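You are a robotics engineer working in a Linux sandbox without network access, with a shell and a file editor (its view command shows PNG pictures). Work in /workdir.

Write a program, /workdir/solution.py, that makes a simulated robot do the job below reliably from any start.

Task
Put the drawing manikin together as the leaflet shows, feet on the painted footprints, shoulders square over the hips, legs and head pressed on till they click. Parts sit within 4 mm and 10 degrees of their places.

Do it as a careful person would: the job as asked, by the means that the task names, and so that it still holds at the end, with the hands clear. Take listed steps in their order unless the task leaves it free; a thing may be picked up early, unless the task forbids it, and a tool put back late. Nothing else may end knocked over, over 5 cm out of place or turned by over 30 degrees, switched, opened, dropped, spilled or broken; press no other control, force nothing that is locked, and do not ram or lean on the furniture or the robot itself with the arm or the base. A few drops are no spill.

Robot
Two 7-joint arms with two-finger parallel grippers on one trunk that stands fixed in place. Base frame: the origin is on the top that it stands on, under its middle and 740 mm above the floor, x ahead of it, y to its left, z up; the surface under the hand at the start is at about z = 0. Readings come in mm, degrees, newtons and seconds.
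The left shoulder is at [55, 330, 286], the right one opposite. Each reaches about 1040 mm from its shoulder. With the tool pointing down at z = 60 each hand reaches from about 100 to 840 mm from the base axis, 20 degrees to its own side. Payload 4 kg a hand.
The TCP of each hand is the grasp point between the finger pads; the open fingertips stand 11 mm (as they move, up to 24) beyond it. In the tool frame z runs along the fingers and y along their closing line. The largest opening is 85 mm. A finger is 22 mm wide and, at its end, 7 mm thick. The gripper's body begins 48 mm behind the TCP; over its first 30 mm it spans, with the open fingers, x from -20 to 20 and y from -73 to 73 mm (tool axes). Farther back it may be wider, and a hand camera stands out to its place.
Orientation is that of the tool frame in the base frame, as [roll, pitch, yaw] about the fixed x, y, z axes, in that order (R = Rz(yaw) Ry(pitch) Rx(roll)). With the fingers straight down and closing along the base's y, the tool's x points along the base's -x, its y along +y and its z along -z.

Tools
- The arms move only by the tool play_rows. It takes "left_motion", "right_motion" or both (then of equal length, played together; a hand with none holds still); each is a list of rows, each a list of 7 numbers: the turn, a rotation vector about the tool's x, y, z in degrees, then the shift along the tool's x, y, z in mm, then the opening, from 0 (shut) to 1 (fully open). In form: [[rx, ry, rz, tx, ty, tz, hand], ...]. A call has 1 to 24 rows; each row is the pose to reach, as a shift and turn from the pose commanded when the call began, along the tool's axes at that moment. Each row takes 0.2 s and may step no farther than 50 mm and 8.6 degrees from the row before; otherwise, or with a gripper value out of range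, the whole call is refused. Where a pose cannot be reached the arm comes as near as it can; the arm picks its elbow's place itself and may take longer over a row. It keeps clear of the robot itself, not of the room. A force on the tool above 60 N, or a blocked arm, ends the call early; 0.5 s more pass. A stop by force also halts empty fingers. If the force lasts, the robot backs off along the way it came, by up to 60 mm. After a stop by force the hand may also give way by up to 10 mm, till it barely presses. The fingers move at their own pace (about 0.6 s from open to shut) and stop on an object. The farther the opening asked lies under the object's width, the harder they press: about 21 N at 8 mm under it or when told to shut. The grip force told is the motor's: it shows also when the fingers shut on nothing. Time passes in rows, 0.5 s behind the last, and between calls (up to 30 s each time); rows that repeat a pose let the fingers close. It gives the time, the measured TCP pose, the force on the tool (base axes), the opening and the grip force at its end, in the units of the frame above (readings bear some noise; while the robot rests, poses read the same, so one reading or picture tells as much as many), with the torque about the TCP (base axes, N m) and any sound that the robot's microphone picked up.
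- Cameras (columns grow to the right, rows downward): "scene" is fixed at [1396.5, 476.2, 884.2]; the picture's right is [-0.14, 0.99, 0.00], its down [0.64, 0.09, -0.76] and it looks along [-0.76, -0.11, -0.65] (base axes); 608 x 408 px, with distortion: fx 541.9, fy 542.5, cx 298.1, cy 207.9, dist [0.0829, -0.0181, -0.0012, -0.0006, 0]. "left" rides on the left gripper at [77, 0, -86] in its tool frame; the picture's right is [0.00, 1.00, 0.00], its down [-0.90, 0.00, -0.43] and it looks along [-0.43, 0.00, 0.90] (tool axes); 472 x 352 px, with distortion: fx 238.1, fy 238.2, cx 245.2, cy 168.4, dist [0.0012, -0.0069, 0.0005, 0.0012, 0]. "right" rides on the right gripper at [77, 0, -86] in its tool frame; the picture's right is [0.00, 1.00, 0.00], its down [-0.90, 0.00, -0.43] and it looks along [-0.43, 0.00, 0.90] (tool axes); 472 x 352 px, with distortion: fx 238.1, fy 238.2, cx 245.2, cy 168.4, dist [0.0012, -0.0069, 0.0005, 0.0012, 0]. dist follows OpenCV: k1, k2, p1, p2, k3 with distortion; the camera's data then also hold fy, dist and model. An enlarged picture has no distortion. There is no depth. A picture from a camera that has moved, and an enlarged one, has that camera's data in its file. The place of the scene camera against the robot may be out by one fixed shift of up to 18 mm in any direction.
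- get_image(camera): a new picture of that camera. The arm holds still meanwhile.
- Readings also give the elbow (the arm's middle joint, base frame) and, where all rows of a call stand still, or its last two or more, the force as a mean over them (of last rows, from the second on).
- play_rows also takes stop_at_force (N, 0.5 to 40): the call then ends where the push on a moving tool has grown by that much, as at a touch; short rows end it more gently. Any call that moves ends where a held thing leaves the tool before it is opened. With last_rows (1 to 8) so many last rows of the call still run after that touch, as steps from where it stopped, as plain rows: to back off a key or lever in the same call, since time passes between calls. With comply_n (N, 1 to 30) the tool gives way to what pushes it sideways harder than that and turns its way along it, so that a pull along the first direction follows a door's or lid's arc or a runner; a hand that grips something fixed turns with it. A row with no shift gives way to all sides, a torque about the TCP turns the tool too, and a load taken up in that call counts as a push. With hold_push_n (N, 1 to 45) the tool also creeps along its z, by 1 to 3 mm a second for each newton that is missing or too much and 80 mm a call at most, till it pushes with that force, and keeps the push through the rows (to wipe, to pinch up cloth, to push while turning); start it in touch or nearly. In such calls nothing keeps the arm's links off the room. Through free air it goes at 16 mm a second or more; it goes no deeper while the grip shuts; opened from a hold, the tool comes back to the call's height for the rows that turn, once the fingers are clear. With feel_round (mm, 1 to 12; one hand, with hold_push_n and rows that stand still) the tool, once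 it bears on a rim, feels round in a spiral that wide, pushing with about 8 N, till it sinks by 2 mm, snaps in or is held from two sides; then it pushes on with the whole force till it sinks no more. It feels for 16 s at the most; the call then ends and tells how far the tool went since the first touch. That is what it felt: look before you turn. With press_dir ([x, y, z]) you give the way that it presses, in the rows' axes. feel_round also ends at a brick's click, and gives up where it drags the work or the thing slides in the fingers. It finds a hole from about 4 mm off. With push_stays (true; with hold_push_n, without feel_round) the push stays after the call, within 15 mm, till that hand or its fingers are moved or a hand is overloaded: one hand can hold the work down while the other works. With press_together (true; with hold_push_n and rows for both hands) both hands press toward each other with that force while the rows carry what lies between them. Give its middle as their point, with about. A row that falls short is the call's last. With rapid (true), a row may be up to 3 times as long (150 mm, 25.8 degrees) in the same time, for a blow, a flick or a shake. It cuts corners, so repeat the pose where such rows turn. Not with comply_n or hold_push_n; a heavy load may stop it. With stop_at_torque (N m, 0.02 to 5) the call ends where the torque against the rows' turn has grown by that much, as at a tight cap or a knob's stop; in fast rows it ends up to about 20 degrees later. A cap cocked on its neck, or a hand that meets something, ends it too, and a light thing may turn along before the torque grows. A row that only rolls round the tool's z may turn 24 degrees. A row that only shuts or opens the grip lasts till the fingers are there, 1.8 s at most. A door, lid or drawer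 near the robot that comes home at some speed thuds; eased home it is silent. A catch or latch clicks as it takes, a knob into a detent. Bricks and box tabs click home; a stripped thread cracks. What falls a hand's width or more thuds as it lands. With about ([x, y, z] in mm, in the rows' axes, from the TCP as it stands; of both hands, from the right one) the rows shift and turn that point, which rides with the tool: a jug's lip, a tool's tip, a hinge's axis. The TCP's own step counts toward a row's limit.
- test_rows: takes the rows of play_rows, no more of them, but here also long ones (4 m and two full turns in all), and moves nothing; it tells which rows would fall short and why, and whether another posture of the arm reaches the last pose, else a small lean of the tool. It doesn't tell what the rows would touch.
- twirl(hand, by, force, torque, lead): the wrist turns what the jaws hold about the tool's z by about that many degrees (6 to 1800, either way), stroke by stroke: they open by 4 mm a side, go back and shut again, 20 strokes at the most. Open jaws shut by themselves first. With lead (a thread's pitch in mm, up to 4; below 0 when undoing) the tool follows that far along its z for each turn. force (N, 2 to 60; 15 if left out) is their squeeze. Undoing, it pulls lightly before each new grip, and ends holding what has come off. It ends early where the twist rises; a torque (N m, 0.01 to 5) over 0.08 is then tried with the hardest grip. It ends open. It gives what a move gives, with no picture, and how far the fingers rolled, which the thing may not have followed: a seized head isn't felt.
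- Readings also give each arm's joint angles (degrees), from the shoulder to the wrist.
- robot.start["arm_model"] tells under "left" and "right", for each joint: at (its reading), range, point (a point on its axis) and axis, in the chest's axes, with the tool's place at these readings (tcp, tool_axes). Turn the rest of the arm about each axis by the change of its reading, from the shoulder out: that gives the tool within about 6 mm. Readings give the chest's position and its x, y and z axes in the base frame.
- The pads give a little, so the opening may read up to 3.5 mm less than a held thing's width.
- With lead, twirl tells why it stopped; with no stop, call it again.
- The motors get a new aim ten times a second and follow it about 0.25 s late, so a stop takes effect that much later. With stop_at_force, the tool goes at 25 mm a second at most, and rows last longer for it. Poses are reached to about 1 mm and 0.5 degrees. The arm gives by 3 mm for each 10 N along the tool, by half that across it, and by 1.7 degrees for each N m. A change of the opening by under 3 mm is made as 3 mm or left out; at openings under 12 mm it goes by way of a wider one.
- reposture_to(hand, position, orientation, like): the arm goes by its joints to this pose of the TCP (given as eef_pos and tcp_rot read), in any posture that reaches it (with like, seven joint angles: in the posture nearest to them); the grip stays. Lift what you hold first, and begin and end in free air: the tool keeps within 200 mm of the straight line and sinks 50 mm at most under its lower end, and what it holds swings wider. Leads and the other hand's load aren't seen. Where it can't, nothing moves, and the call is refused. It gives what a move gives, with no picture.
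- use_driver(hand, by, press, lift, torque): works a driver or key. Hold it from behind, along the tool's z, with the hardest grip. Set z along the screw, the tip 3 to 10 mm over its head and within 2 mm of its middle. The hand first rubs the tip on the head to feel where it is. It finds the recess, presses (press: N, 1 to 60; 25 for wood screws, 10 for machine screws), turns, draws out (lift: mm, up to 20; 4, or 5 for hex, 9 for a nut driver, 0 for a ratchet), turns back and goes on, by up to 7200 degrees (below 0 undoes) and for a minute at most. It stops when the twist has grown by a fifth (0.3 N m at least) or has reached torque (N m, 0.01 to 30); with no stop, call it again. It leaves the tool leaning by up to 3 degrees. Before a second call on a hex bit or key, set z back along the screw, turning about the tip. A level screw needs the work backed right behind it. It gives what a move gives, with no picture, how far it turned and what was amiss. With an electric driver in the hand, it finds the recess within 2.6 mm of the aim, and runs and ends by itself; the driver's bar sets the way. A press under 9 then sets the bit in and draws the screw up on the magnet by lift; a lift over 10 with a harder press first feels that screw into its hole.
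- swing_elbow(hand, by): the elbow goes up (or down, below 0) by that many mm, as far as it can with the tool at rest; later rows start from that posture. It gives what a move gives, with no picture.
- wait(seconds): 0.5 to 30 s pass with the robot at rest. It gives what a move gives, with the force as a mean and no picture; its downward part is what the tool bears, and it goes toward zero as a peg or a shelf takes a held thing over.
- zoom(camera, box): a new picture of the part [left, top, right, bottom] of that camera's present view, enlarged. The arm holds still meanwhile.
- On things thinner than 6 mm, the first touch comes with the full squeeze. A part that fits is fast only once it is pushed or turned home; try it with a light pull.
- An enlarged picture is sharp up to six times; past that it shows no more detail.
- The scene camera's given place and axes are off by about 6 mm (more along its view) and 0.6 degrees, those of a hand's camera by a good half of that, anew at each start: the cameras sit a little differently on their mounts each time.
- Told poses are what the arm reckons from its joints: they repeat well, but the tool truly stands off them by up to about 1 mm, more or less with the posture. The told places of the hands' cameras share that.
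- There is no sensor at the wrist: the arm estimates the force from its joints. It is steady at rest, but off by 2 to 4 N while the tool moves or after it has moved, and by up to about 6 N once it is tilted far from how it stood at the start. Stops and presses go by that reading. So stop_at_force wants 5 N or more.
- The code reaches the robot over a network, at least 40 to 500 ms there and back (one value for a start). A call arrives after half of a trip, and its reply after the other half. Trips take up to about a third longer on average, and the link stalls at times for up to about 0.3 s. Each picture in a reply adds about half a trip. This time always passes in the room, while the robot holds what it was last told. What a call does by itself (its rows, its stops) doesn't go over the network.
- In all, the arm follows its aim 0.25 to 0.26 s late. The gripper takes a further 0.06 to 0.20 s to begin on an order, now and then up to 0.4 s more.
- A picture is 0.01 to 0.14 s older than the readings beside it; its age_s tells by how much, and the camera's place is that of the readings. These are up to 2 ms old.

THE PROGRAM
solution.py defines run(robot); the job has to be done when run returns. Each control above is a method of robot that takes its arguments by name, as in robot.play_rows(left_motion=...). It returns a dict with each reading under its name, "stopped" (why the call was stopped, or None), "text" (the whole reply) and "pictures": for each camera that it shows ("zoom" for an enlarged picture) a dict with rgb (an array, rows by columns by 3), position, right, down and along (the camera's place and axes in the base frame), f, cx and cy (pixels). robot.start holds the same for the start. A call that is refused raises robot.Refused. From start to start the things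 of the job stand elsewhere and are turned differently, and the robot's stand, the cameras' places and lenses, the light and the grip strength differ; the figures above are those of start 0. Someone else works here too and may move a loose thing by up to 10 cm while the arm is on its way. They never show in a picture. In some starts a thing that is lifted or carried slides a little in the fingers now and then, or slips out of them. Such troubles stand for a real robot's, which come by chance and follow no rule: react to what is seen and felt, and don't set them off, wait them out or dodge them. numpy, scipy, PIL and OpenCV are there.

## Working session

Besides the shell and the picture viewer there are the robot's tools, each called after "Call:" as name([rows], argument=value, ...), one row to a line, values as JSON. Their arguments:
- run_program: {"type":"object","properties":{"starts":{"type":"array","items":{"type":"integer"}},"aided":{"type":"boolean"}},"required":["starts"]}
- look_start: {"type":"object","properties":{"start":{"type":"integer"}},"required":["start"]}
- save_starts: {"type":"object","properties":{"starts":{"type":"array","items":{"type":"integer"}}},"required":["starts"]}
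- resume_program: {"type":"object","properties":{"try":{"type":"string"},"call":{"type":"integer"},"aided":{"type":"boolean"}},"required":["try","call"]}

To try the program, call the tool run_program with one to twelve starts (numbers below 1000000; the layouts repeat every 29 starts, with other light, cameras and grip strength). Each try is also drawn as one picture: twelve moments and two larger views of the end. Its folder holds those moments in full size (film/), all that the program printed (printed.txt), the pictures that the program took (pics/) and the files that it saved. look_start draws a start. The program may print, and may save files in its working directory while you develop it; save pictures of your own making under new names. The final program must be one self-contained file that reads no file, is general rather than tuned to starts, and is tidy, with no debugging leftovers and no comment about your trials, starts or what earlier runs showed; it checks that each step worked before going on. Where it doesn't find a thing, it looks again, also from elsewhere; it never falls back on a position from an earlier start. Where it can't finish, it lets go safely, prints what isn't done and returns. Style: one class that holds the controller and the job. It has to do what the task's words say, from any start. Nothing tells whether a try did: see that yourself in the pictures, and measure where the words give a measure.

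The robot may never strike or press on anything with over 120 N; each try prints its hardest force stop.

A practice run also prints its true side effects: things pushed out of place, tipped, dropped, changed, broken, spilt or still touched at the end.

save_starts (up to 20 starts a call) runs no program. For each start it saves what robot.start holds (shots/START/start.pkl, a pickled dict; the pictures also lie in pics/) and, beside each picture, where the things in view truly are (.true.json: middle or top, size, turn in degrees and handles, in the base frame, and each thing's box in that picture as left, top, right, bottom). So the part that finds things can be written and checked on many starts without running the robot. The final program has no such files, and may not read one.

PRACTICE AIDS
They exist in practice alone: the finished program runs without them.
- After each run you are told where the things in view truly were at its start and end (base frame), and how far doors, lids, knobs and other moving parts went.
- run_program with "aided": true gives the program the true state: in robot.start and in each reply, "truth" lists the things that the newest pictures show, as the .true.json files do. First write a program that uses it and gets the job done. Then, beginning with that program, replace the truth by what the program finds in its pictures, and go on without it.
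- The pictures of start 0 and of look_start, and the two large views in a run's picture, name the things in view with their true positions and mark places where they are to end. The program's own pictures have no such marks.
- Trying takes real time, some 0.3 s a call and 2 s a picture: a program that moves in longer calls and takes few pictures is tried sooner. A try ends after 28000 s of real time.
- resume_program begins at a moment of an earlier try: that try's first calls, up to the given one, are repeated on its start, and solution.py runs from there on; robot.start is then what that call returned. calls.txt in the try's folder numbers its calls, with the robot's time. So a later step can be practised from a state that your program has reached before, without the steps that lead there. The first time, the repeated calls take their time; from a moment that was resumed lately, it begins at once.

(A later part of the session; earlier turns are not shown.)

```bash
cd /workdir; cat src/40_look.py
```

```text
    # ------------------------------------------------------------ looking

    def look(self, hand, points=None, margin=0.0):
        """A view from a hand's camera, enlarged to some points with so many mm round them."""
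        whole = self.robot.start["pictures"][hand]
        size = np.array(whole["rgb"].shape[1::-1], float)
        low, high = np.zeros(2), size
        if points is not None:
            local = apply(inverse(self.tool(hand) @ self.mount[hand]), np.reshape(points, (-1, 3)))
            scale = whole["f"] / np.maximum(local[:, 2:], 30)
            pixels = local[:, :2] * scale + (whole["cx"], whole["cy"])
            low = np.clip((pixels - margin * scale).min(0), 0, size - 30)
            high = np.clip((pixels + margin * scale).max(0), low + 30, size)
        picture = self.call("zoom", camera=hand, box=[*low.tolist(), *high.tolist()])["pictures"]["zoom"]
        view = read_view(picture, self.tool(hand) @ self.mount[hand])
        view.hiders = [(shape(self.width(h)), self.tool(h), 1.5) for h in HANDS for shape in (finger_pads, finger_links)]
        view.load = [] if self.held is None else [(SHAPES[self.held.kind], self.held.place, 1.5)]
        return view

    def look_at(self, hand, things, margin):
        return self.look(hand, joined(things).points, margin)

    def amid(self, views, things, grow=1.5):
        """The views, with all else that is known to be there, grown by so much, hiding these things."""
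        others = [(SHAPES[t.kind], t.place, 6.0 if t.kind == "leaflet" else grow) for t in self.loose + self.figure
                  if t.kind != "stud" and not any(t is s for s in things)]
        carried = any(t is self.held for t in things)
        return [changed(view, hiders=view.hiders + others + ([] if carried else view.load)) for view in views]

    def measure(self, views, things, pivot, doubt, reach=4.0, enough=0.8, grow=1.5):
        """The motion that brings things from where they are thought to be to where the views show them.

        Also tells the share of their outline that agrees with the views then."""
        return best_fit(self.amid(views, things, grow), joined(things), pivot, doubt, reach, enough)

    def calibrate(self, hand):
        """Finds where the hand's camera sits, from the finger pads that it sees."""
        width, tool = self.width(hand), self.tool(hand)
        views = [self.look(hand, apply(tool, (0, side * (width / 2 + 5), fingertip(width) - 15)), 30) for side in (-1, 1)]
        views = [changed(view, camera=CAMERA_MOUNT, hiders=[(finger_links(width), np.eye(4), 1.0)]) for view in views]
        pads = finger_pads(width)
        for start in [shift(x, y) for x in (-4, 0, 4) for y in (-4, 0, 4)]:
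            place = fit(views, pads, CAMERA_MOUNT, (4, 4, 4, 0.01, 0.01, 0.01), 5, start)
            share = np.mean([agreement([view], pads, place) for view in views])
            if share > self.mount_share[hand]:
                self.mount[hand], self.mount_share[hand] = inverse(place) @ CAMERA_MOUNT, share

    def face(self, hand, target, distance):
        """Brings a hand's camera to where it sees a point from above. Tells whether it got there."""
        aim = apply(CAMERA_MOUNT, (0, -0.1 * distance, distance))
        goals = [pose(target) @ turn("z", yaw) @ turn("y", 180 + lean) @ pose(-aim)
                 for yaw in range(0, 360, 30) for lean in (0, -18, 18)]
        return self.visit_nearest(hand, goals, opening=MAX_OPENING)

    # ------------------------------------------------------------ finding the parts

    def ground(self, points):
        """The height of table, board or plinth under some points."""
        on_board = (np.abs(apply(inverse(self.board), points)[..., :2]) < (380, 150)).all(-1)
        on_plinth = np.linalg.norm((points - self.figure[0].place[:3, 3])[..., :2], axis=-1) < 60
        return np.where(on_plinth, 30.0, 10.0 * on_board)

    def wood_in(self, hand, view):
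        """The maps of the wood in a view that no known thing accounts for."""
        fixtures = [(SHAPES[t.kind], t.place, 3.0) for t in self.figure + self.loose if t.kind in ("plinth", "rack")]
        view = self.amid([changed(view, hiders=view.hiders + fixtures)], [])[0]
        return wood_maps(view, self.board, self.grey[hand])

    def refine(self, view, small, maps, guess, enough=0.0):
        """A part fitted to a view from a guess, with the merit of that fit; most parts are to be found upright."""
        body, place = SHAPES[guess.kind], guess.place
        standing = abs(place[2, 2]) > 0.999
        if standing:
            place = shift(z=self.ground(place[:3, 3]) - apply(place, body.points)[:, 2].min()) @ place
        thing, pivot = SimpleNamespace(kind=guess.kind, place=place), pose(apply(place, body.centre))
        doubt = (2.3, 2.3, 0.8, *[0.2 if standing else 5] * 2, 5)
        moved, thing.share = self.measure([view], [thing], pivot, doubt, enough=enough)
        thing.place = moved @ place
        _, covered, size = slide(small, maps, body, thing.place, 0)
        seen = ((silhouette(small, body, thing.place) % 3 > 0) & maps.any(2)).sum()
        thing.upright = thing.kind == "stud" or is_upright(thing.kind, thing.place)
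        thing.merit = min(covered / max(maps.sum(2).clip(0).sum(), 1), 1) + thing.share + 0.1 * thing.upright
        thing.sound = thing.share > 0.75 or (thing.share > 0.4 and covered > 0.5 * seen and seen > 0.3 * size)
        return thing

    def likely_poses(self, kind, spot):
        """The ways in which a part may rest at a spot, each with its centre over the origin."""
        poses, body = list(rest_poses(kind)), SHAPES[kind]
        local = apply(inverse(self.board), spot)[:2]
        beyond = np.abs(local) - (380, 150)
        if abs(beyond.max()) < 30 and kind not in ("leg", "arm"):
            outward = self.board[:3, :2] @ (np.sign(local) * (beyond == beyond.max()))
            for angle in (18, 34):
                lean = pose(axes=Rotation.from_rotvec(angle * np.cross(UP, outward), degrees=True).as_matrix())
                leaning = [lean @ rest for rest in rest_poses(kind) if is_upright(kind, rest)]
                poses += [shift(*-apply(p, body.centre)[:2], -apply(p, body.points)[:, 2].min()) @ p for p in leaning]
        return poses

    def guesses(self, small, maps, patch):
        """The kinds and poses of the missing parts whose outlines cover a patch of wood best."""
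        found, reach = [], int(np.sqrt(patch.mask.sum())) + 8
        for kind in [kind for kind in PARTS if kind in self.sought()]:
            for rest in self.likely_poses(kind, patch.middle):
                height = apply(rest, SHAPES[kind].centre)[2]
                floor = self.ground(on_level(small, patch.pixel, height + 10))
                place = pose(on_level(small, patch.pixel, height + floor) - height * UP) @ rest
                place, covered, _ = slide(small, maps, SHAPES[kind], place, reach)
                found.append((covered * (1.1 if is_upright(kind, place) else 1), kind, place))
        found.sort(key=lambda entry: -entry[0])
        best = []
        for covered, kind, place in found[:150]:
            if len(best) < 9 and covered > 0.6 * found[0][0] and all(
                    kind != other or difference(kind, place, pose_) > (17 if kind != "leg" else 32) for other, pose_ in best):
                best.append((kind, place))
        for kind, place in best:
            body = SHAPES[kind]
            for step in (5, 2):
                pivot = pose(apply(place, body.centre))
                turns = [pivot @ turn("z", yaw) @ inverse(pivot) @ place for yaw in (0, -step, step)]
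                place = max((slide(small, maps, body, each, 6) for each in turns), key=lambda slid: slid[1])[0]
            yield SimpleNamespace(kind=kind, place=self.let_down(small, body, place))
            if np.ptp(self.ground(apply(place, body.points))) > 0 and kind in ("leg", "arm"):
                yield SimpleNamespace(kind=kind, place=settled(body, place, self.ground))

    def let_down(self, view, body, place):
        """A body's pose, moved along the line of sight till it touches the ground."""
        for _ in range(3):
            points, centre = apply(place, body.points), apply(place, body.centre)
            height = centre[2] - 0.9 * (points[:, 2] - self.ground(points)).min()
            place = pose(on_level(view, project(view, centre)[0], height) - centre) @ place
        return place

    def identify(self, hand, view, spot, presumed=None):
        """What a view shows at a spot, where some known part may be presumed.

        Tells the part, or None, and whether there is any wood at all."""
        small = shrunk(view, min(1.2 * project(view, spot)[1] / view.f, 1.0))
        maps, pixel = self.wood_in(hand, small), project(small, spot)[0]
        patch = min(wood_patches(small, maps), default=None,
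                    key=lambda patch: cdist([pixel[::-1]], np.argwhere(patch.mask)).min())
        guesses = [presumed] if presumed else []
        if patch is not None:
            maps = np.where(cv2.dilate(patch.mask.astype(np.uint8), disc(3))[..., None], maps, np.minimum(maps, 0))
            if patch.area < 90:
                guesses.append(SimpleNamespace(kind="stud", place=pose(on_level(small, patch.pixel, 15) - 5 * UP)))
        found = [self.refine(view, small, maps, guess, 0.7) for guess in guesses]
        if patch is not None and patch.area > 60 and not any(t.upright and t.merit > 1.62 for t in found):
            found += [self.refine(view, small, maps, guess) for guess in self.guesses(small, maps, patch)]
            found.sort(key=lambda thing: -thing.merit)
            found += [self.refine(view, small, maps, thing, 0.75) for thing in found[:2]]
        return max((thing for thing in found if thing.sound), key=lambda thing: thing.merit, default=None), patch is not None

    def missing(self):
        """The kinds of the parts that the figure still lacks, in their order."""
        left = list(ORDER)
        for thing in self.figure[1:]:
            left.remove(thing.kind)
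        return left

    def sought(self):
        """The kinds of the parts that may be lying about."""
        return self.missing() + ([self.unchecked.kind] if self.unchecked else [])

    def forget(self, thing):
        self.loose = [t for t in self.loose if t is not thing]

    def recheck(self, hand, thing, strict):
        """Looks whether a known part is still where it was. Unless strict, a poor view doesn't overrule a good one."""
        self.forget(thing)
        points = apply(thing.place, SHAPES[thing.kind].points)
        found, wood = self.identify(hand, self.look(hand, points, 22), points.mean(0), thing)
        if wood and not strict and (found is None or found.merit < min(thing.merit, SURE)):
            found = thing
        elif found is not None and found.kind == thing.kind:
            place = min((found.place @ same for same in symmetries(thing.kind)), key=lambda p: turning(p, thing.place))
            thing.place, thing.merit, found = place, found.merit, thing
        self.loose += [found] if found else []

    def check_rack(self, hand, whole):
        """Looks for arms in those slots of the rack in which none is known."""
        for slot in RACK_SLOTS:
            arm = SimpleNamespace(kind="arm", place=self.board @ slot)
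            vacant = all(apart(t.place, arm.place)[0] > 15 for t in self.loose)
            if vacant and in_sight(whole, joined([arm]).points).all():
                moved, share = self.measure([self.look_at(hand, [arm], 15)], [arm], arm.place, (2.3, 2.3, 1, 2, 2, 3))
                if share > 0.4:
                    self.loose.append(changed(arm, place=moved @ arm.place, merit=2))

    def take_grey(self, hand, whole):
        """Notes the tint that the grey board has in a hand's camera."""
        bare = board_top(whole, self.board) & uncovered(self.amid([whole], [])[0]) & (whole.image.max(2) < 245)
        if bare.sum() > 6000:
            self.grey[hand] = np.median(tints(whole.image[bare]), 0)

    def scan(self, hand, target=None):
        """Brings what is known of the parts in a hand's sight up to date, or of those round one part only."""
        whole = self.look(hand)
        if target is None and len(self.overviews) < 7:
            self.overviews.append(whole)
            self.find_leaflet()
        self.take_grey(hand, whole)
        if target is None and not self.has_found(["arm"]):
            self.check_rack(hand, whole)

        def wanted(point):
            return target is None or np.linalg.norm((point - target.place[:3, 3])[:2]) < 150

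        for thing in [t for t in self.loose if t.kind in PARTS and not is_hanging(t) and wanted(t.place[:3, 3])]:
            if thing is target or in_sight(self.amid([whole], [thing])[0], joined([thing]).points).mean() > 0.9:
                self.recheck(hand, thing, thing is target)
        tried = []
        for _ in range(20):
            patches = [patch for patch in wood_patches(whole, self.wood_in(hand, whole))
                       if wanted(patch.middle) and patch.area > (0 if target else 60)
                       and not any((mask & patch.mask).sum() > 0.7 * (mask | patch.mask).sum() for mask in tried)]
            if not patches:
                break
            tried.append(patches[0].mask)
            found, _ = self.identify(hand, self.look(hand, patches[0].corners, 25), patches[0].middle)
            self.loose += [found] if found else []

    # ------------------------------------------------------------ the workplace

    def fixtures(self):
        """The things that go with the board."""
        return self.figure + [t for t in self.loose if t.kind == "rack" or is_hanging(t)]

    def place_board(self, board):
        for thing in self.fixtures():
            thing.place = board @ inverse(self.board) @ thing.place
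        self.board = board

    def locate_board(self, hand):
        """Sets the board's place right from a hand's camera. Tells whether the board shows there."""
        whole = self.look(hand)
        board, share = best_stand([whole], board_pairs(8), self.board, (50, 50, 7), (5, 5, 1))
        if share < 0.2:
            return False
        self.place_board(board)
        views = [whole] + [self.look_at(hand, [t], 20) for t in self.fixtures()
                           if t.kind not in PARTS and in_sight(whole, joined([t]).points).mean() > 0.5]
        things = [SimpleNamespace(kind="board", place=board)] + self.fixtures()
        moved, _ = self.measure(views, things, board, (3, 3, 0.5, 0.05, 0.05, 1), 8, 0.0)
        self.place_board(level(moved @ board))
        return True

    def look_at_scene(self):
        height, width = self.robot.start["pictures"]["scene"]["rgb"].shape[:2]
        picture = self.call("zoom", camera="scene", box=[0, 0, width, height])["pictures"]["zoom"]
        axes = np.column_stack([picture[name] for name in ("right", "down", "along")])
        return read_view(picture, squared(pose(picture["position"], axes)))

    def find_workplace(self):
        """Finds the board, roughly from where the cameras are and then closely with the hand that is farther off."""
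        scene, views = self.look_at_scene(), [self.look(hand) for hand in HANDS]
        rough, _ = best_stand([shrunk(view, 0.5) for view in [scene] + views], board_pairs(20), shift(440),
                              (440, 800, 180), (20, 20, 4))
        rough, _ = best_stand([scene], board_pairs(8), rough, (40, 40, 6), (5, 5, 1))
        self.place_board(rough)
        self.near, self.far = sorted(HANDS, key=lambda hand: np.linalg.norm(self.arms[hand].shoulder - rough[:3, 3]))
        end = np.sign(apply(inverse(rough), self.arms[self.far].shoulder)[0])
        for x in (170, 260, 80):
            if self.face(self.far, apply(rough, (end * x, 0, 10)), 400):
                self.calibrate(self.far)
                if self.locate_board(self.far):
                    scene.camera = self.board @ inverse(rough) @ scene.camera
                    self.overviews = [scene] + views
                    return
        raise RuntimeError("the work board is not to be seen")

    def find_leaflet(self):
        """Finds the leaflet behind the board in all the wide views taken so far."""
        place, _ = best_stand(self.overviews, leaflet_pairs(10), self.board @ shift(y=230), (300, 70, 21), (10, 10, 3))
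        place, _ = best_stand(self.overviews, leaflet_pairs(5), place, (12, 12, 3), (3, 3, 1))
        self.loose = [t for t in self.loose if t.kind != "leaflet"] + [SimpleNamespace(kind="leaflet", place=place)]
```

```bash
cd /workdir; cat src/50_job.py
```

```text
    # ------------------------------------------------------------ where a part may go

    def support(self, kind):
        """The parts of the figure that show where the seats of a kind are."""
        return [t for t in self.figure if t.kind in PARTS[kind].rests_on]

    def seat_pose(self, kind, seat):
        carrier = self.support(kind)[0]
        return carrier.place @ inverse(carrier.seat) @ seat

    def free_seats(self, kind):
        return [seat for seat in PARTS[kind].seats if not any(t.seat is seat for t in self.figure)]

    def seat_goals(self, kind):
        """The poses in which the next part of a kind may be left on the figure."""
        goals = []
        for seat in self.free_seats(kind):
            place = self.seat_pose(kind, seat)
            aside = 12 * unit((place @ inverse(seat))[:2, :2] @ seat[:2, 3])
            goals += [SimpleNamespace(place=place @ shift(z=drop) @ same, seat=seat, entry=PARTS[kind].entry - drop,
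                                      aside=aside, drawback=8 * drop)
                      for drop in PARTS[kind].drops for same in symmetries(kind)]
        return goals

    def resting_goals(self, thing):
        """Poses in which a part may be set down on the board, upright if it can stand, to be taken anew."""
        body, hand = SHAPES[thing.kind], self.near
        grid = apply(self.board, [(x, y, 10) for x in range(-300, 301, 20) for y in range(-100, 101, 20)])
        blocks = [b for t in self.loose + self.figure if t is not thing for b in body_blocks(SHAPES[t.kind], t.place)]
        room = gaps(grid[:, None] + 10 * UP, np.zeros(1), blocks + self.robot_blocks(hand), 110).min(1)
        merit = room - 0.15 * np.abs(np.linalg.norm((grid - self.arms[hand].shoulder)[:, :2], axis=1) - 460)
        axes = pose(axes=thing.rest[:3, :3])
        rests = [(axes, 150)] + [(np.eye(4), 0)] * (thing.kind != "arm")
        goals = []
        for _ in range(4):
            i = merit.argmax()
            for rest, drawback in rests:
                points, centre = apply(rest, body.points), apply(rest, body.centre)
                if np.linalg.norm((points - centre)[:, :2], axis=1).max() + 8 < room[i]:
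                    goals += [SimpleNamespace(
                        place=pose(grid[i]) @ turn("z", yaw) @ shift(*-centre[:2], -points[:, 2].min()) @ rest, seat=None,
                        entry=2, aside=(0, 0), drawback=drawback + (110 - merit[i]) / 2) for yaw in range(0, 360, 30)]
            merit[np.linalg.norm(grid - grid[i], axis=1) < 110] = -1e3
        return goals

    # ------------------------------------------------------------ choosing a grip

    @staticmethod
    def pick_stops(grip):
        """The tool's poses before, at and after taking a part."""
        return [grip @ shift(z=-70), grip, shift(z=35) @ grip]

    @staticmethod
    def put_stops(goal, hold):
        """The tool's poses before, just above, at and after setting a part down."""
        tool = goal.place @ inverse(hold)
        above = shift(z=goal.entry + 4) @ tool
        return [shift(*goal.aside, 22) @ above, above, tool, tool @ shift(z=-55)]

    def usable_grips(self, thing, blocks):
        """The grips of a part for which the hand has room."""
        grips, own = grips_of(thing), body_blocks(SHAPES[thing.kind], thing.place)
        picks = np.array([thing.place @ grip.tool for grip in grips]).reshape(-1, 4, 4)
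        usable, widths = within_reach(self.arms[self.near], picks), np.array([grip.width for grip in grips])
        for width in set(widths[usable]):
            some = usable & (widths == width)
            usable[some] = ((hand_gap(picks[some], jaws(width, PICK_PLAY), blocks) > 1.2)
                            & (hand_gap(picks[some], hand_spheres(width + PICK_PLAY), own) > 1))
        return [grip for grip, good in zip(grips, usable) if good]

    def misgivings(self, tools):
        """A cost for tool poses that are like those of failed attempts."""
        return sum(60 * ((np.linalg.norm(tools[..., :3, 3] - aim[:3, 3], axis=-1) < 25) & (turning(tools, aim) < 25))
                   for aim in self.failed_aims)

    def pairings(self, thing, goals, blocks):
        """Grips and goals at which the hand has room, with their costs, cheapest first."""
        grips = self.usable_grips(thing, blocks)
        if not grips or not goals:
            return
        tools, widths = np.array([grip.tool for grip in grips]), np.array([grip.width for grip in grips])
        picks, puts = thing.place @ tools, np.array([goal.place for goal in goals])[None] @ tools[:, None]
        costs = np.array([grip.drawback for grip in grips]) + tilt(picks) + turning(self.tool(self.near), picks) / 10
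        costs = costs[:, None] + 1.3 * tilt(puts) + turning(picks[:, None], puts) / 10 + [goal.drawback for goal in goals]
        costs += self.misgivings(picks[:, None]) + self.misgivings(puts)
        order = np.argsort(costs, None)
        order = order[((tilt(puts) < 93) & within_reach(self.arms[self.near], puts)).ravel()[order]]
        for first in range(0, min(len(order), 60000), 1500):
            i, j = np.unravel_index(order[first:first + 1500], costs.shape)
            free = np.zeros(len(i), bool)
            for width in set(widths[i]):
                some = widths[i] == width
                free[some] = hand_gap(puts[i[some], j[some]], jaws(width, PUT_PLAY), blocks) > 0.8
            yield from ((costs[a, b], grips[a], goals[b]) for a, b in zip(i[free], j[free]))

    def entries(self, stops, blocks, spheres):
        """The postures at the first of some poses from which rows lead through the rest."""
        hand = self.near
        joints = postures(self.arms[hand], stops[0]) if hand_gap(np.array(stops), spheres, blocks).min() > 0.3 else []
        return joints[self.path_test(hand, stops, blocks, spheres)(joints)] if len(joints) else []

    def choose_grip(self, thing, goals):
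        """The grip that serves best to take a part to one of some goals, or None."""
        blocks, now, known = self.obstacles(self.near, but=thing), self.joints(self.near)[None] * JOINT_COSTS, {}

        def weighted_entries(stops, spheres):
            key = np.round(stops[1], 1).tobytes()
            if key not in known:
                known[key] = np.reshape(self.entries(stops, blocks, spheres), (-1, 7)) * JOINT_COSTS
            return known[key]

        best, tried = None, 0
        for cost, grip, goal in self.pairings(thing, goals, blocks):
            if len(known) > 900 or (best is not None and (cost >= best.cost or tried > 60)):
                break
            first = weighted_entries(self.pick_stops(thing.place @ grip.tool), jaws(grip.width, PICK_PLAY))
            then = len(first) and weighted_entries(self.put_stops(goal, inverse(grip.tool)), jaws(grip.width, PUT_PLAY))
            if len(first) and len(then):
                cost += (cdist(first, now, "chebyshev") + cdist(first, then, "chebyshev")).min()
                cost += 40 / min(len(first), len(then))
                tried += 1
                if best is None or cost < best.cost:
                    best = changed(grip, cost=cost)
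        return best

    def choose_goal(self, goals):
        """The goal to which the held part can best be taken, or None."""
        hand, best, least = self.near, None, np.inf
        blocks, spheres = self.obstacles(hand), jaws(self.width(hand), PUT_PLAY)
        for goal in goals:
            stops = self.put_stops(goal, self.held.hold)
            cost = 1.3 * tilt(stops[0]) + goal.drawback + self.misgivings(stops[2])
            joints = self.entries(stops, blocks, spheres) if cost < least and tilt(stops[0]) < 105 else []
            if len(joints):
                cost += np.abs((joints - self.joints(hand)) * JOINT_COSTS).max(1).min() + 40 / len(joints)
                if cost < least:
                    best, least = goal, cost
        return best

    def choose_part(self, things):
        """One of some like parts with a grip for it: for its seat if there is one, else for setting it down anew.

        A part that lies goes first, while the figure leaves more room for a slanted hand."""
        for thing in things:
            thing.rest = thing.place
        things = sorted(things, key=lambda thing: is_upright(thing.kind, thing.place))
        for goals_of in (lambda thing: self.seat_goals(thing.kind), self.resting_goals):
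            for thing in things:
                grip = self.choose_grip(thing, goals_of(thing))
                if grip is not None:
                    return thing, grip
        raise RuntimeError(f"the hand has no room to take the {things[0].kind}")

    # ------------------------------------------------------------ taking a part

    def confirm(self, views, thing):
        """Sets a resting thing's place right from views of it."""
        pivot = pose(apply(thing.place, SHAPES[thing.kind].centre))
        upright = abs(thing.place[2, 2]) > 0.99 and thing.kind != "arm"
        doubt = (2.3, 2.3, 0.8, 0.2, 0.2, 5) if upright else (2.3, 2.3, 1.2, 3, 3, 4)
        moved, share = self.measure(views, [thing], pivot, doubt, 5)
        if share < (0.3 if is_hanging(thing) else 0.42):
            self.forget(thing)
            self.last_seen = [thing.place[:3, 3]]
            raise RuntimeError(f"the {thing.kind} is not where it was")
        thing.place = moved @ thing.place

    def way_in(self, thing, grip):
        """The stops for taking a part, and the test that a posture at the first one has to pass."""
        stops = self.pick_stops(thing.place @ grip.tool)
        self.aim = stops[1]
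        return stops, self.path_test(self.near, stops, self.obstacles(self.near, but=thing), jaws(grip.width, PICK_PLAY))

    def close_on(self, thing, grip, views):
        """Brings the fingers round a part, after one more look at it, and shuts them."""
        hand, opening = self.near, grip.width + PICK_PLAY
        stops, passable = self.way_in(thing, grip)
        if not self.visit(hand, stops[:1], lambda _: passable, opening):
            raise RuntimeError(f"the hand can't get at the {thing.kind}")
        self.confirm(views + [self.look_at(hand, [thing], 10)], thing)
        stops = self.pick_stops(thing.place @ grip.tool)
        path = between(self.tool(hand), stops[1] @ shift(z=-55), step=5)
        self.play(hand, path + between(path[-1], stops[1], step=5), stop_at_force=9)
        if apart(self.tool(hand), stops[1])[0] > 3:
            self.line(hand, stops[0], step=20)
            raise RuntimeError(f"the hand met something on its way to the {thing.kind}")
        self.set_grip(hand, 0)
        if not -5 < self.width(hand) - grip.width < 2.5:
            self.set_grip(hand, opening)
            self.line(hand, stops[0], step=20)
            raise RuntimeError(f"the fingers missed the {thing.kind}")

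    def take(self, things):
        """Takes one of some like parts and lifts it."""
        hand = self.near
        thing, grip = self.choose_part(things)
        stops, passable = self.way_in(thing, grip)
        self.stand_off(hand, stops[0], passable, grip.width + PICK_PLAY)
        self.scan(hand, thing)
        if not any(t is thing for t in self.loose):
            self.last_seen = [thing.place[:3, 3]]
            raise RuntimeError(f"the {thing.kind} is not where it was")
        view = self.look_at(hand, [thing], 10)
        self.confirm([view], thing)
        thing, grip = self.choose_part([thing])
        self.close_on(thing, grip, [view])
        hold = inverse(self.tool(hand)) @ thing.place
        thing.hand, thing.site, thing.hold = hand, grip.site, shift(y=-(hold @ grip.site)[1, 3]) @ hold
        self.forget(thing)
        self.held = thing
        self.line(hand, shift(z=35) @ self.tool(hand), step=8)

    def measure_hold(self, view):
        """Sets right how the held part sits in the fingers."""
        thing, tool = self.held, self.tool(self.near)
        pivot = pose((thing.place @ thing.site)[:3, 3], tool[:3, :3])
        for doubt, enough in (((3, 0.4, 1, 1, 4, 3), 0.6), ((5, 0.4, 4, 2, 12, 8), 0.45)):
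            moved, share = self.measure([view], [thing], pivot, doubt, 3)
            if share >= enough:
                thing.place = moved @ thing.place
                thing.hold = inverse(tool) @ thing.place
                return
        raise RuntimeError(f"can't tell how the {thing.kind} sits in the fingers")

    # ------------------------------------------------------------ putting a part down

    def seat_points(self, kind, seat):
        """The points of the figure that show best where a seat is."""
        points = joined(self.support(kind)).points
        return points[points[:, 2] > self.seat_pose(kind, seat)[2, 3] - 40]

    def move_figure(self, first, moved):
        """Notes a motion of a part of the figure, and of all that has been put on since."""
        for thing in self.figure[[t is first for t in self.figure].index(True):]:
            thing.place = moved @ thing.place

    def measure_seat(self, views, kind, seat):
        """Sets the figure's place right from views of the parts that carry a seat. Tells by what motion."""
        support = self.support(kind)
        moved, share = self.measure(views, support, self.seat_pose(kind, seat), (3, 3, 0.7, 0.3, 0.3, 3))
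        if share < 0.45:
            raise RuntimeError(f"the seat of the {kind} is not where it was")
        self.move_figure(support[0], moved)
        return moved

    def way_down(self, goal):
        """The stops for setting the held part down, and the test that a posture at the first one has to pass."""
        hand, stops = self.near, self.put_stops(goal, self.held.hold)
        self.aim = stops[2]
        return stops, self.path_test(hand, stops, self.obstacles(hand), jaws(self.width(hand), PUT_PLAY))

    def bring_over(self, goal):
        """Carries the held part to just over a goal, measuring both from two sides."""
        hand, thing, views = self.near, self.held, []
        stops, passable = self.way_down(goal)
        self.stand_off(hand, stops[0], passable)
        for there in (False, True):
            stops, passable = self.way_down(goal)
            if there and not self.visit(hand, stops[:1], lambda _: passable):
                raise RuntimeError(f"the {thing.kind} can't be brought to its place")
            self.measure_hold(self.look_at(hand, [thing], 10))
            if goal.seat is not None:
                views.append(self.look(hand, self.seat_points(thing.kind, goal.seat), 10))
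                goal.place = self.measure_seat(views, thing.kind, goal.seat) @ goal.place

    def press(self, force, rows, **options):
        """Presses straight down."""
        tool = self.tool(self.near)
        self.play(self.near, [tool] * rows, hold_push_n=force, press_dir=(-tool[2, :3]).tolist(), **options)

    def insert(self, goal):
        """Lowers the held part onto its seat, feeling for the way in if it has to, and presses it on if it clicks."""
        hand, thing, clicks = self.near, self.held, self.clicks
        stops = self.put_stops(goal, thing.hold)

        def short():
            return thing.place[2, 3] - goal.place[2, 3]

        self.play(hand, between(self.tool(hand), stops[1], step=5) + [stops[1]], stop_at_force=8)
        self.line(hand, shift(z=-1) @ stops[2], step=2, stop_at_force=7)
        if short() > goal.entry - 2.5:
            self.press(10, 2, feel_round=4)
        if short() > goal.entry - 2.5:
            self.line(hand, stops[0], step=10)
            raise RuntimeError(f"the {thing.kind} doesn't go onto its seat")
        for force in (22, 26, 32):
            if PARTS[thing.kind].clicks and self.clicks == clicks and short() > -4:
                self.press(force, 5)
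        thing.clicked, thing.pressed = self.clicks > clicks, False

    def let_go(self):
        """Opens the fingers a little and draws them back."""
        hand, self.held = self.near, None
        self.set_grip(hand, self.width(hand) + PUT_PLAY + 1)
        self.line(hand, self.tool(hand) @ shift(z=-55), step=15)

    def seat(self, goal):
        """Puts the held part on the figure."""
        thing = self.held
        self.bring_over(goal)
        self.insert(goal)
        thing.seat, thing.place = goal.seat, self.seat_pose(thing.kind, goal.seat)
        self.figure.append(thing)
        self.unchecked = thing
        self.let_go()

    def set_down(self):
        """Sets the held part down on a free spot of the board."""
        hand, thing = self.near, self.held
        goal = self.choose_goal(self.resting_goals(thing))
        if goal is not None:
            stops, passable = self.way_down(goal)
            if self.visit(hand, stops[:1], lambda _: passable):
                self.line(hand, shift(z=-3) @ stops[2], step=3, stop_at_force=6)
                thing.place = goal.place
                self.loose.append(thing)
                self.let_go()
                return
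        raise RuntimeError(f"there is no place to set the {thing.kind} down")
```

```bash
cd /workdir; cat src/60_main.py; cat dev/driver.py; cat dev/look.py; cat dev/state.py
```

```text
    # ------------------------------------------------------------ checking the figure

    def inspect(self, thing):
        """Measures how a part sits on the figure. Tells how far it is above its seat, or None if it isn't seen."""
        points = np.vstack([self.seat_points(thing.kind, thing.seat), joined([thing]).points])
        view = self.look(self.near, points, 10)
        try:
            self.measure_seat([view], thing.kind, thing.seat)
        except RuntimeError:
            return None
        seat = self.seat_pose(thing.kind, thing.seat)
        thing.place = seat
        moved, share = self.measure([view], [thing], seat, (0.4, 0.4, 4, 2, 2, 5), grow=0.3)
        if share < 0.4:
            return None
        off = inverse(seat) @ moved @ seat
        if PARTS[thing.kind].spins <= 2:
            thing.place = seat @ turn("z", heading(off))
        return off[2, 3]

    def inspect_all_round(self, thing):
        """As inspect, but from other sides too if need be."""
        rise, seat = self.inspect(thing), self.seat_pose(thing.kind, thing.seat)
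        for x, y in CIRCLE[::11] * 50:
            if rise is None and self.face(self.near, apply(seat, (x, y, 0)), 240):
                rise = self.inspect(thing)
        return rise

    def twist(self, thing):
        """By how much a part of the figure is turned against the one that carries it."""
        return wrap(heading(inverse(self.seat_pose(thing.kind, thing.seat)) @ thing.place), 180)

    def press_home(self, thing):
        """Presses on the top of a part with the shut fingers."""
        hand = self.near
        top = apply(thing.place, (0, 0, SHAPES[thing.kind].points[:, 2].max())) + fingertip(0) * UP
        blocks, spheres = self.obstacles(hand, but=thing), hand_spheres(0)
        goals = [pose(top + 22 * UP) @ turn("z", yaw) @ turn("x", 180) @ shift(y=3) for yaw in range(0, 360, 30)]
        if not self.visit_nearest(hand, goals, lambda goal: self.path_test(hand, [goal, goal @ shift(z=25)], blocks, spheres), 0):
            raise RuntimeError(f"the hand can't get at the top of the {thing.kind}")
        above, clicks = self.tool(hand), self.clicks
        self.line(hand, above @ shift(z=25), step=3, stop_at_force=7)
        self.press(32, 8)
        self.line(hand, above @ shift(z=-15), step=15)
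        thing.clicked, thing.pressed = self.clicks > clicks, True

    def adjust(self, thing, rise):
        """Grips a part of the figure, and turns and pushes it to where it belongs."""
        hand, seat = self.near, self.seat_pose(thing.kind, thing.seat)
        thing.place = shift(z=max(rise, 0)) @ thing.place
        grip = self.choose_grip(thing, [SimpleNamespace(place=seat, entry=rise, aside=(0, 0), drawback=0)])
        if grip is None:
            raise RuntimeError(f"the hand has no room to set the {thing.kind} right")
        self.close_on(thing, grip, [])
        moved = pose(thing.place[:3, 3]) @ turn("z", -self.twist(thing)) @ pose(-thing.place[:3, 3])
        self.play(hand, between(self.tool(hand), moved @ self.tool(hand), step_angle=3))
        self.move_figure(thing, moved)
        if rise > 2:
            self.press(12, 4)
        thing.place = seat
        self.let_go()

    def check(self, thing):
        """Makes sure that the part put on last sits right, and the chest with it."""
        for _ in range(4):
            rise = self.inspect_all_round(thing)
            if rise is None:
                self.search([thing.kind])
                if self.has_found([thing.kind]):
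                    self.figure, self.unchecked = self.figure[:-1], None
                    raise RuntimeError(f"the {thing.kind} has fallen off")
                print(f"The {thing.kind} doesn't show clearly on its seat, but it went on and lies nowhere else.")
                rise = 0.0
            askew = [t for t in self.figure[1:] if (t is thing or t.kind == "chest") and abs(self.twist(t)) > 5.5]
            if askew:
                self.adjust(askew[0], 0)
            elif PARTS[thing.kind].clicks and not thing.clicked and (rise > 3 or not thing.pressed):
                self.press_home(thing)
            elif rise > 3 and not thing.clicked:
                self.adjust(thing, rise)
            else:
                self.unchecked = None
                return
        raise RuntimeError(f"the {thing.kind} doesn't sit right")

    def has_dropped_on(self, kind):
        """Whether a part that was lost sits on its seat; if so, it counts as put on."""
        for seat in self.free_seats(kind):
            thing = SimpleNamespace(kind=kind, seat=seat, place=self.seat_pose(kind, seat), clicked=False, pressed=False)
            self.figure.append(thing)
            if self.inspect(thing) is not None:
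                self.unchecked = thing
                return True
            self.figure.pop()
        return False

    # ------------------------------------------------------------ the job

    def loose_parts(self, kind):
        """The loose parts of a kind; doubtful ones only where there are no others."""
        things = [t for t in self.loose if t.kind == kind]
        return [t for t in things if t.merit > SURE] or things

    def has_found(self, kinds):
        """Whether all loose parts of some kinds have been seen beyond doubt."""
        found = [t.kind for t in self.loose if t.kind in kinds and t.merit > SURE]
        return all(found.count(kind) >= self.sought().count(kind) for kind in kinds)

    def search(self, kinds):
        """Looks from one place after another till all parts of some kinds are found."""
        end = np.sign(apply(inverse(self.board), self.arms[self.near].shoulder)[0])
        spots = [spot * (1, 1, 0) for spot in self.last_seen] + list(apply(self.board, STATIONS * (end, 1, 1)))
        self.last_seen = []
        for spot in spots:
            if not self.has_found(kinds) and self.face(self.near, spot, 400):
                self.scan(self.near)

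    def survey(self):
        """Finds the board and the parts, and moves the farther arm out of the way."""
        self.find_workplace()
        self.scan(self.far)
        shoulder = self.arms[self.far].shoulder
        rests = [shift(400, shoulder[1] + y, 330) @ turn("z", yaw) @ turn("x", 180)
                 for y in (0, -50, 50) for yaw in (90, 180, 270)]
        self.visit_nearest(self.far, rests)
        self.set_grip(self.near, 20)
        if not any(self.face(self.near, spot, 400) for spot in apply(self.board, STATIONS)):
            raise RuntimeError("the arm finds no way to the board")
        self.calibrate(self.near)
        self.locate_board(self.near)
        self.scan(self.near)
        self.search(PARTS)

    def fetch(self, kind):
        """Finds and takes the next part of a kind, unless it turns out to be on its seat."""
        if not self.has_found([kind]):
            seat = self.seat_pose(kind, self.free_seats(kind)[0])
            if self.face(self.near, seat[:3, 3], 240) and self.has_dropped_on(kind):
                return
            self.search([kind])
        if not self.loose_parts(kind):
            raise RuntimeError(f"no {kind} is to be found")
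        self.take(self.loose_parts(kind))
        self.held.attempts = 0

    def step(self):
        """Does what comes next."""
        if self.unchecked is not None:
            self.check(self.unchecked)
        elif self.held is None:
            self.fetch(self.missing()[0])
        else:
            self.held.attempts += 1
            goal = self.choose_goal(self.seat_goals(self.held.kind)) if self.held.attempts <= 3 else None
            if goal is None:
                self.set_down()
            else:
                self.seat(goal)

    def assemble(self):
        """Takes step after step, and tries again what fails, for as long as the figure keeps growing."""
        most, idle = 0, 0
        while self.missing() or self.unchecked is not None:
            idle += 1
            if len(self.figure) > most:
                most, idle, self.failed_aims = len(self.figure), 0, []
            if self.wedged:
                raise RuntimeError("the arm is caught on something")
            if idle > 20:
                raise RuntimeError("too many attempts have failed")
            try:
                self.step()
            except RuntimeError as trouble:
                print(f"Trying again: {trouble}.")
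                self.failed_aims.append(self.aim)

    def withdraw(self):
        """Lets go of what is still held and takes the hand away from the figure."""
        hand = self.near
        if self.held is not None:
            try:
                self.set_down()
            except RuntimeError:
                self.line(hand, shift(z=-self.tool(hand)[2, 3]) @ self.tool(hand), step=5, stop_at_force=6)
                self.let_go()
        self.visit_nearest(hand, [self.figure[0].place @ shift(x, y, 330) @ turn("z", yaw) @ turn("x", 180)
                                  for x, y in CIRCLE[::4] * 170 for yaw in range(0, 360, 45)])

    def build(self):
        try:
            self.survey()
            self.assemble()
            print("The manikin is put together.")
        except RuntimeError as trouble:
            undone = [f"the {t.kind} set right" for t in [self.unchecked] if t] + [f"{kind} put on" for kind in self.missing()]
            print(f"Giving up: {trouble}. Not done: {', '.join(undone)}.")
        if self.overviews and not self.wedged:
            self.withdraw()


def run(robot):
    ManikinBuilder(robot).build()
import sys; sys.path.insert(0,'/workdir/dev')
import exp
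from exp import *
def run(robot):
    out=sys.stdout;f=open('detail.txt','w',buffering=1)
    class Tee:
        def write(s,t):
            f.write(t)
            if t.startswith(('Trying','Giving','The ')): out.write(t[:110]+'\n')
        def flush(s): pass
    sys.stdout=Tee()
    b=Logged(robot)
    try: b.build()
    except Exception: traceback.print_exc(file=f);raise
    finally:
        b.save();sys.stdout=out;print('clock',b.readings['clock'])
"""draw logged things on logged pictures: look.py run:idx[:kinds] ..."""
from d2 import *
ims=[];C={}
for a in sys.argv[1:]:
    r,i,*k=a.split(':');r=glob.glob(f'/workdir/runs/{r}')[0];L=C.get(r) or C.setdefault(r,pickle.load(open(r+'/log.pkl','rb')));p=L[int(i)]
    sel=[n for n,t in enumerate(p['things']) if k and t[0] in k[0].split(',') and (len(k)<2 or t[2]==k[1])]
    v=lview(p,sel);items=[(joined([SimpleNamespace(kind=p['things'][n][0],place=p['things'][n][1]) for n in sel]),np.eye(4))] if sel else []
    ims.append(draw(v,items,tag=a+(' %.2f'%agreement([v],*items[0]) if sel else '')))
sheet(ims,3)
"""rebuild a builder from a log entry"""
from fake import *
def rebuild(run,i,start=None,joints=None):
    L=pickle.load(open(f'/workdir/runs/{run}/log.pkl','rb'));p=L[i];k=int(run.split('start')[1])
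    F=Fake(start if start is not None else (k if os.path.exists(f'/workdir/shots/{k}') else k%29));b=Logged(F)
    for h in HANDS:
        q=np.array((joints or {}).get(h,p.get('joints',{}).get(h,F.r[h+'_joint angles'])),float)
        if not(joints and h in joints): q=approach(b.arms[h],q[None],p['tool'][h],8)[0][0]
        F.r[h+'_grip_width']=p['width'][h];b.opening[h]=p['width'][h];b.readings.update(F.put(h,q,0))
    b.board=p['board'];b.near,b.far=HANDS if b.board[1,3]>0 else HANDS[::-1]
    b.loose=[SimpleNamespace(kind=a,place=P) for a,P,w in p['things'] if w=='loose']
    b.figure=[SimpleNamespace(kind=a,place=P,seat=np.eye(4)) for a,P,w in p['things'] if w=='figure']
    for t in b.figure[1:]: t.seat=min(PARTS[t.kind].seats,key=lambda s:apart(b.figure[0].place@s,t.place)[0])
    return b,F,L
```

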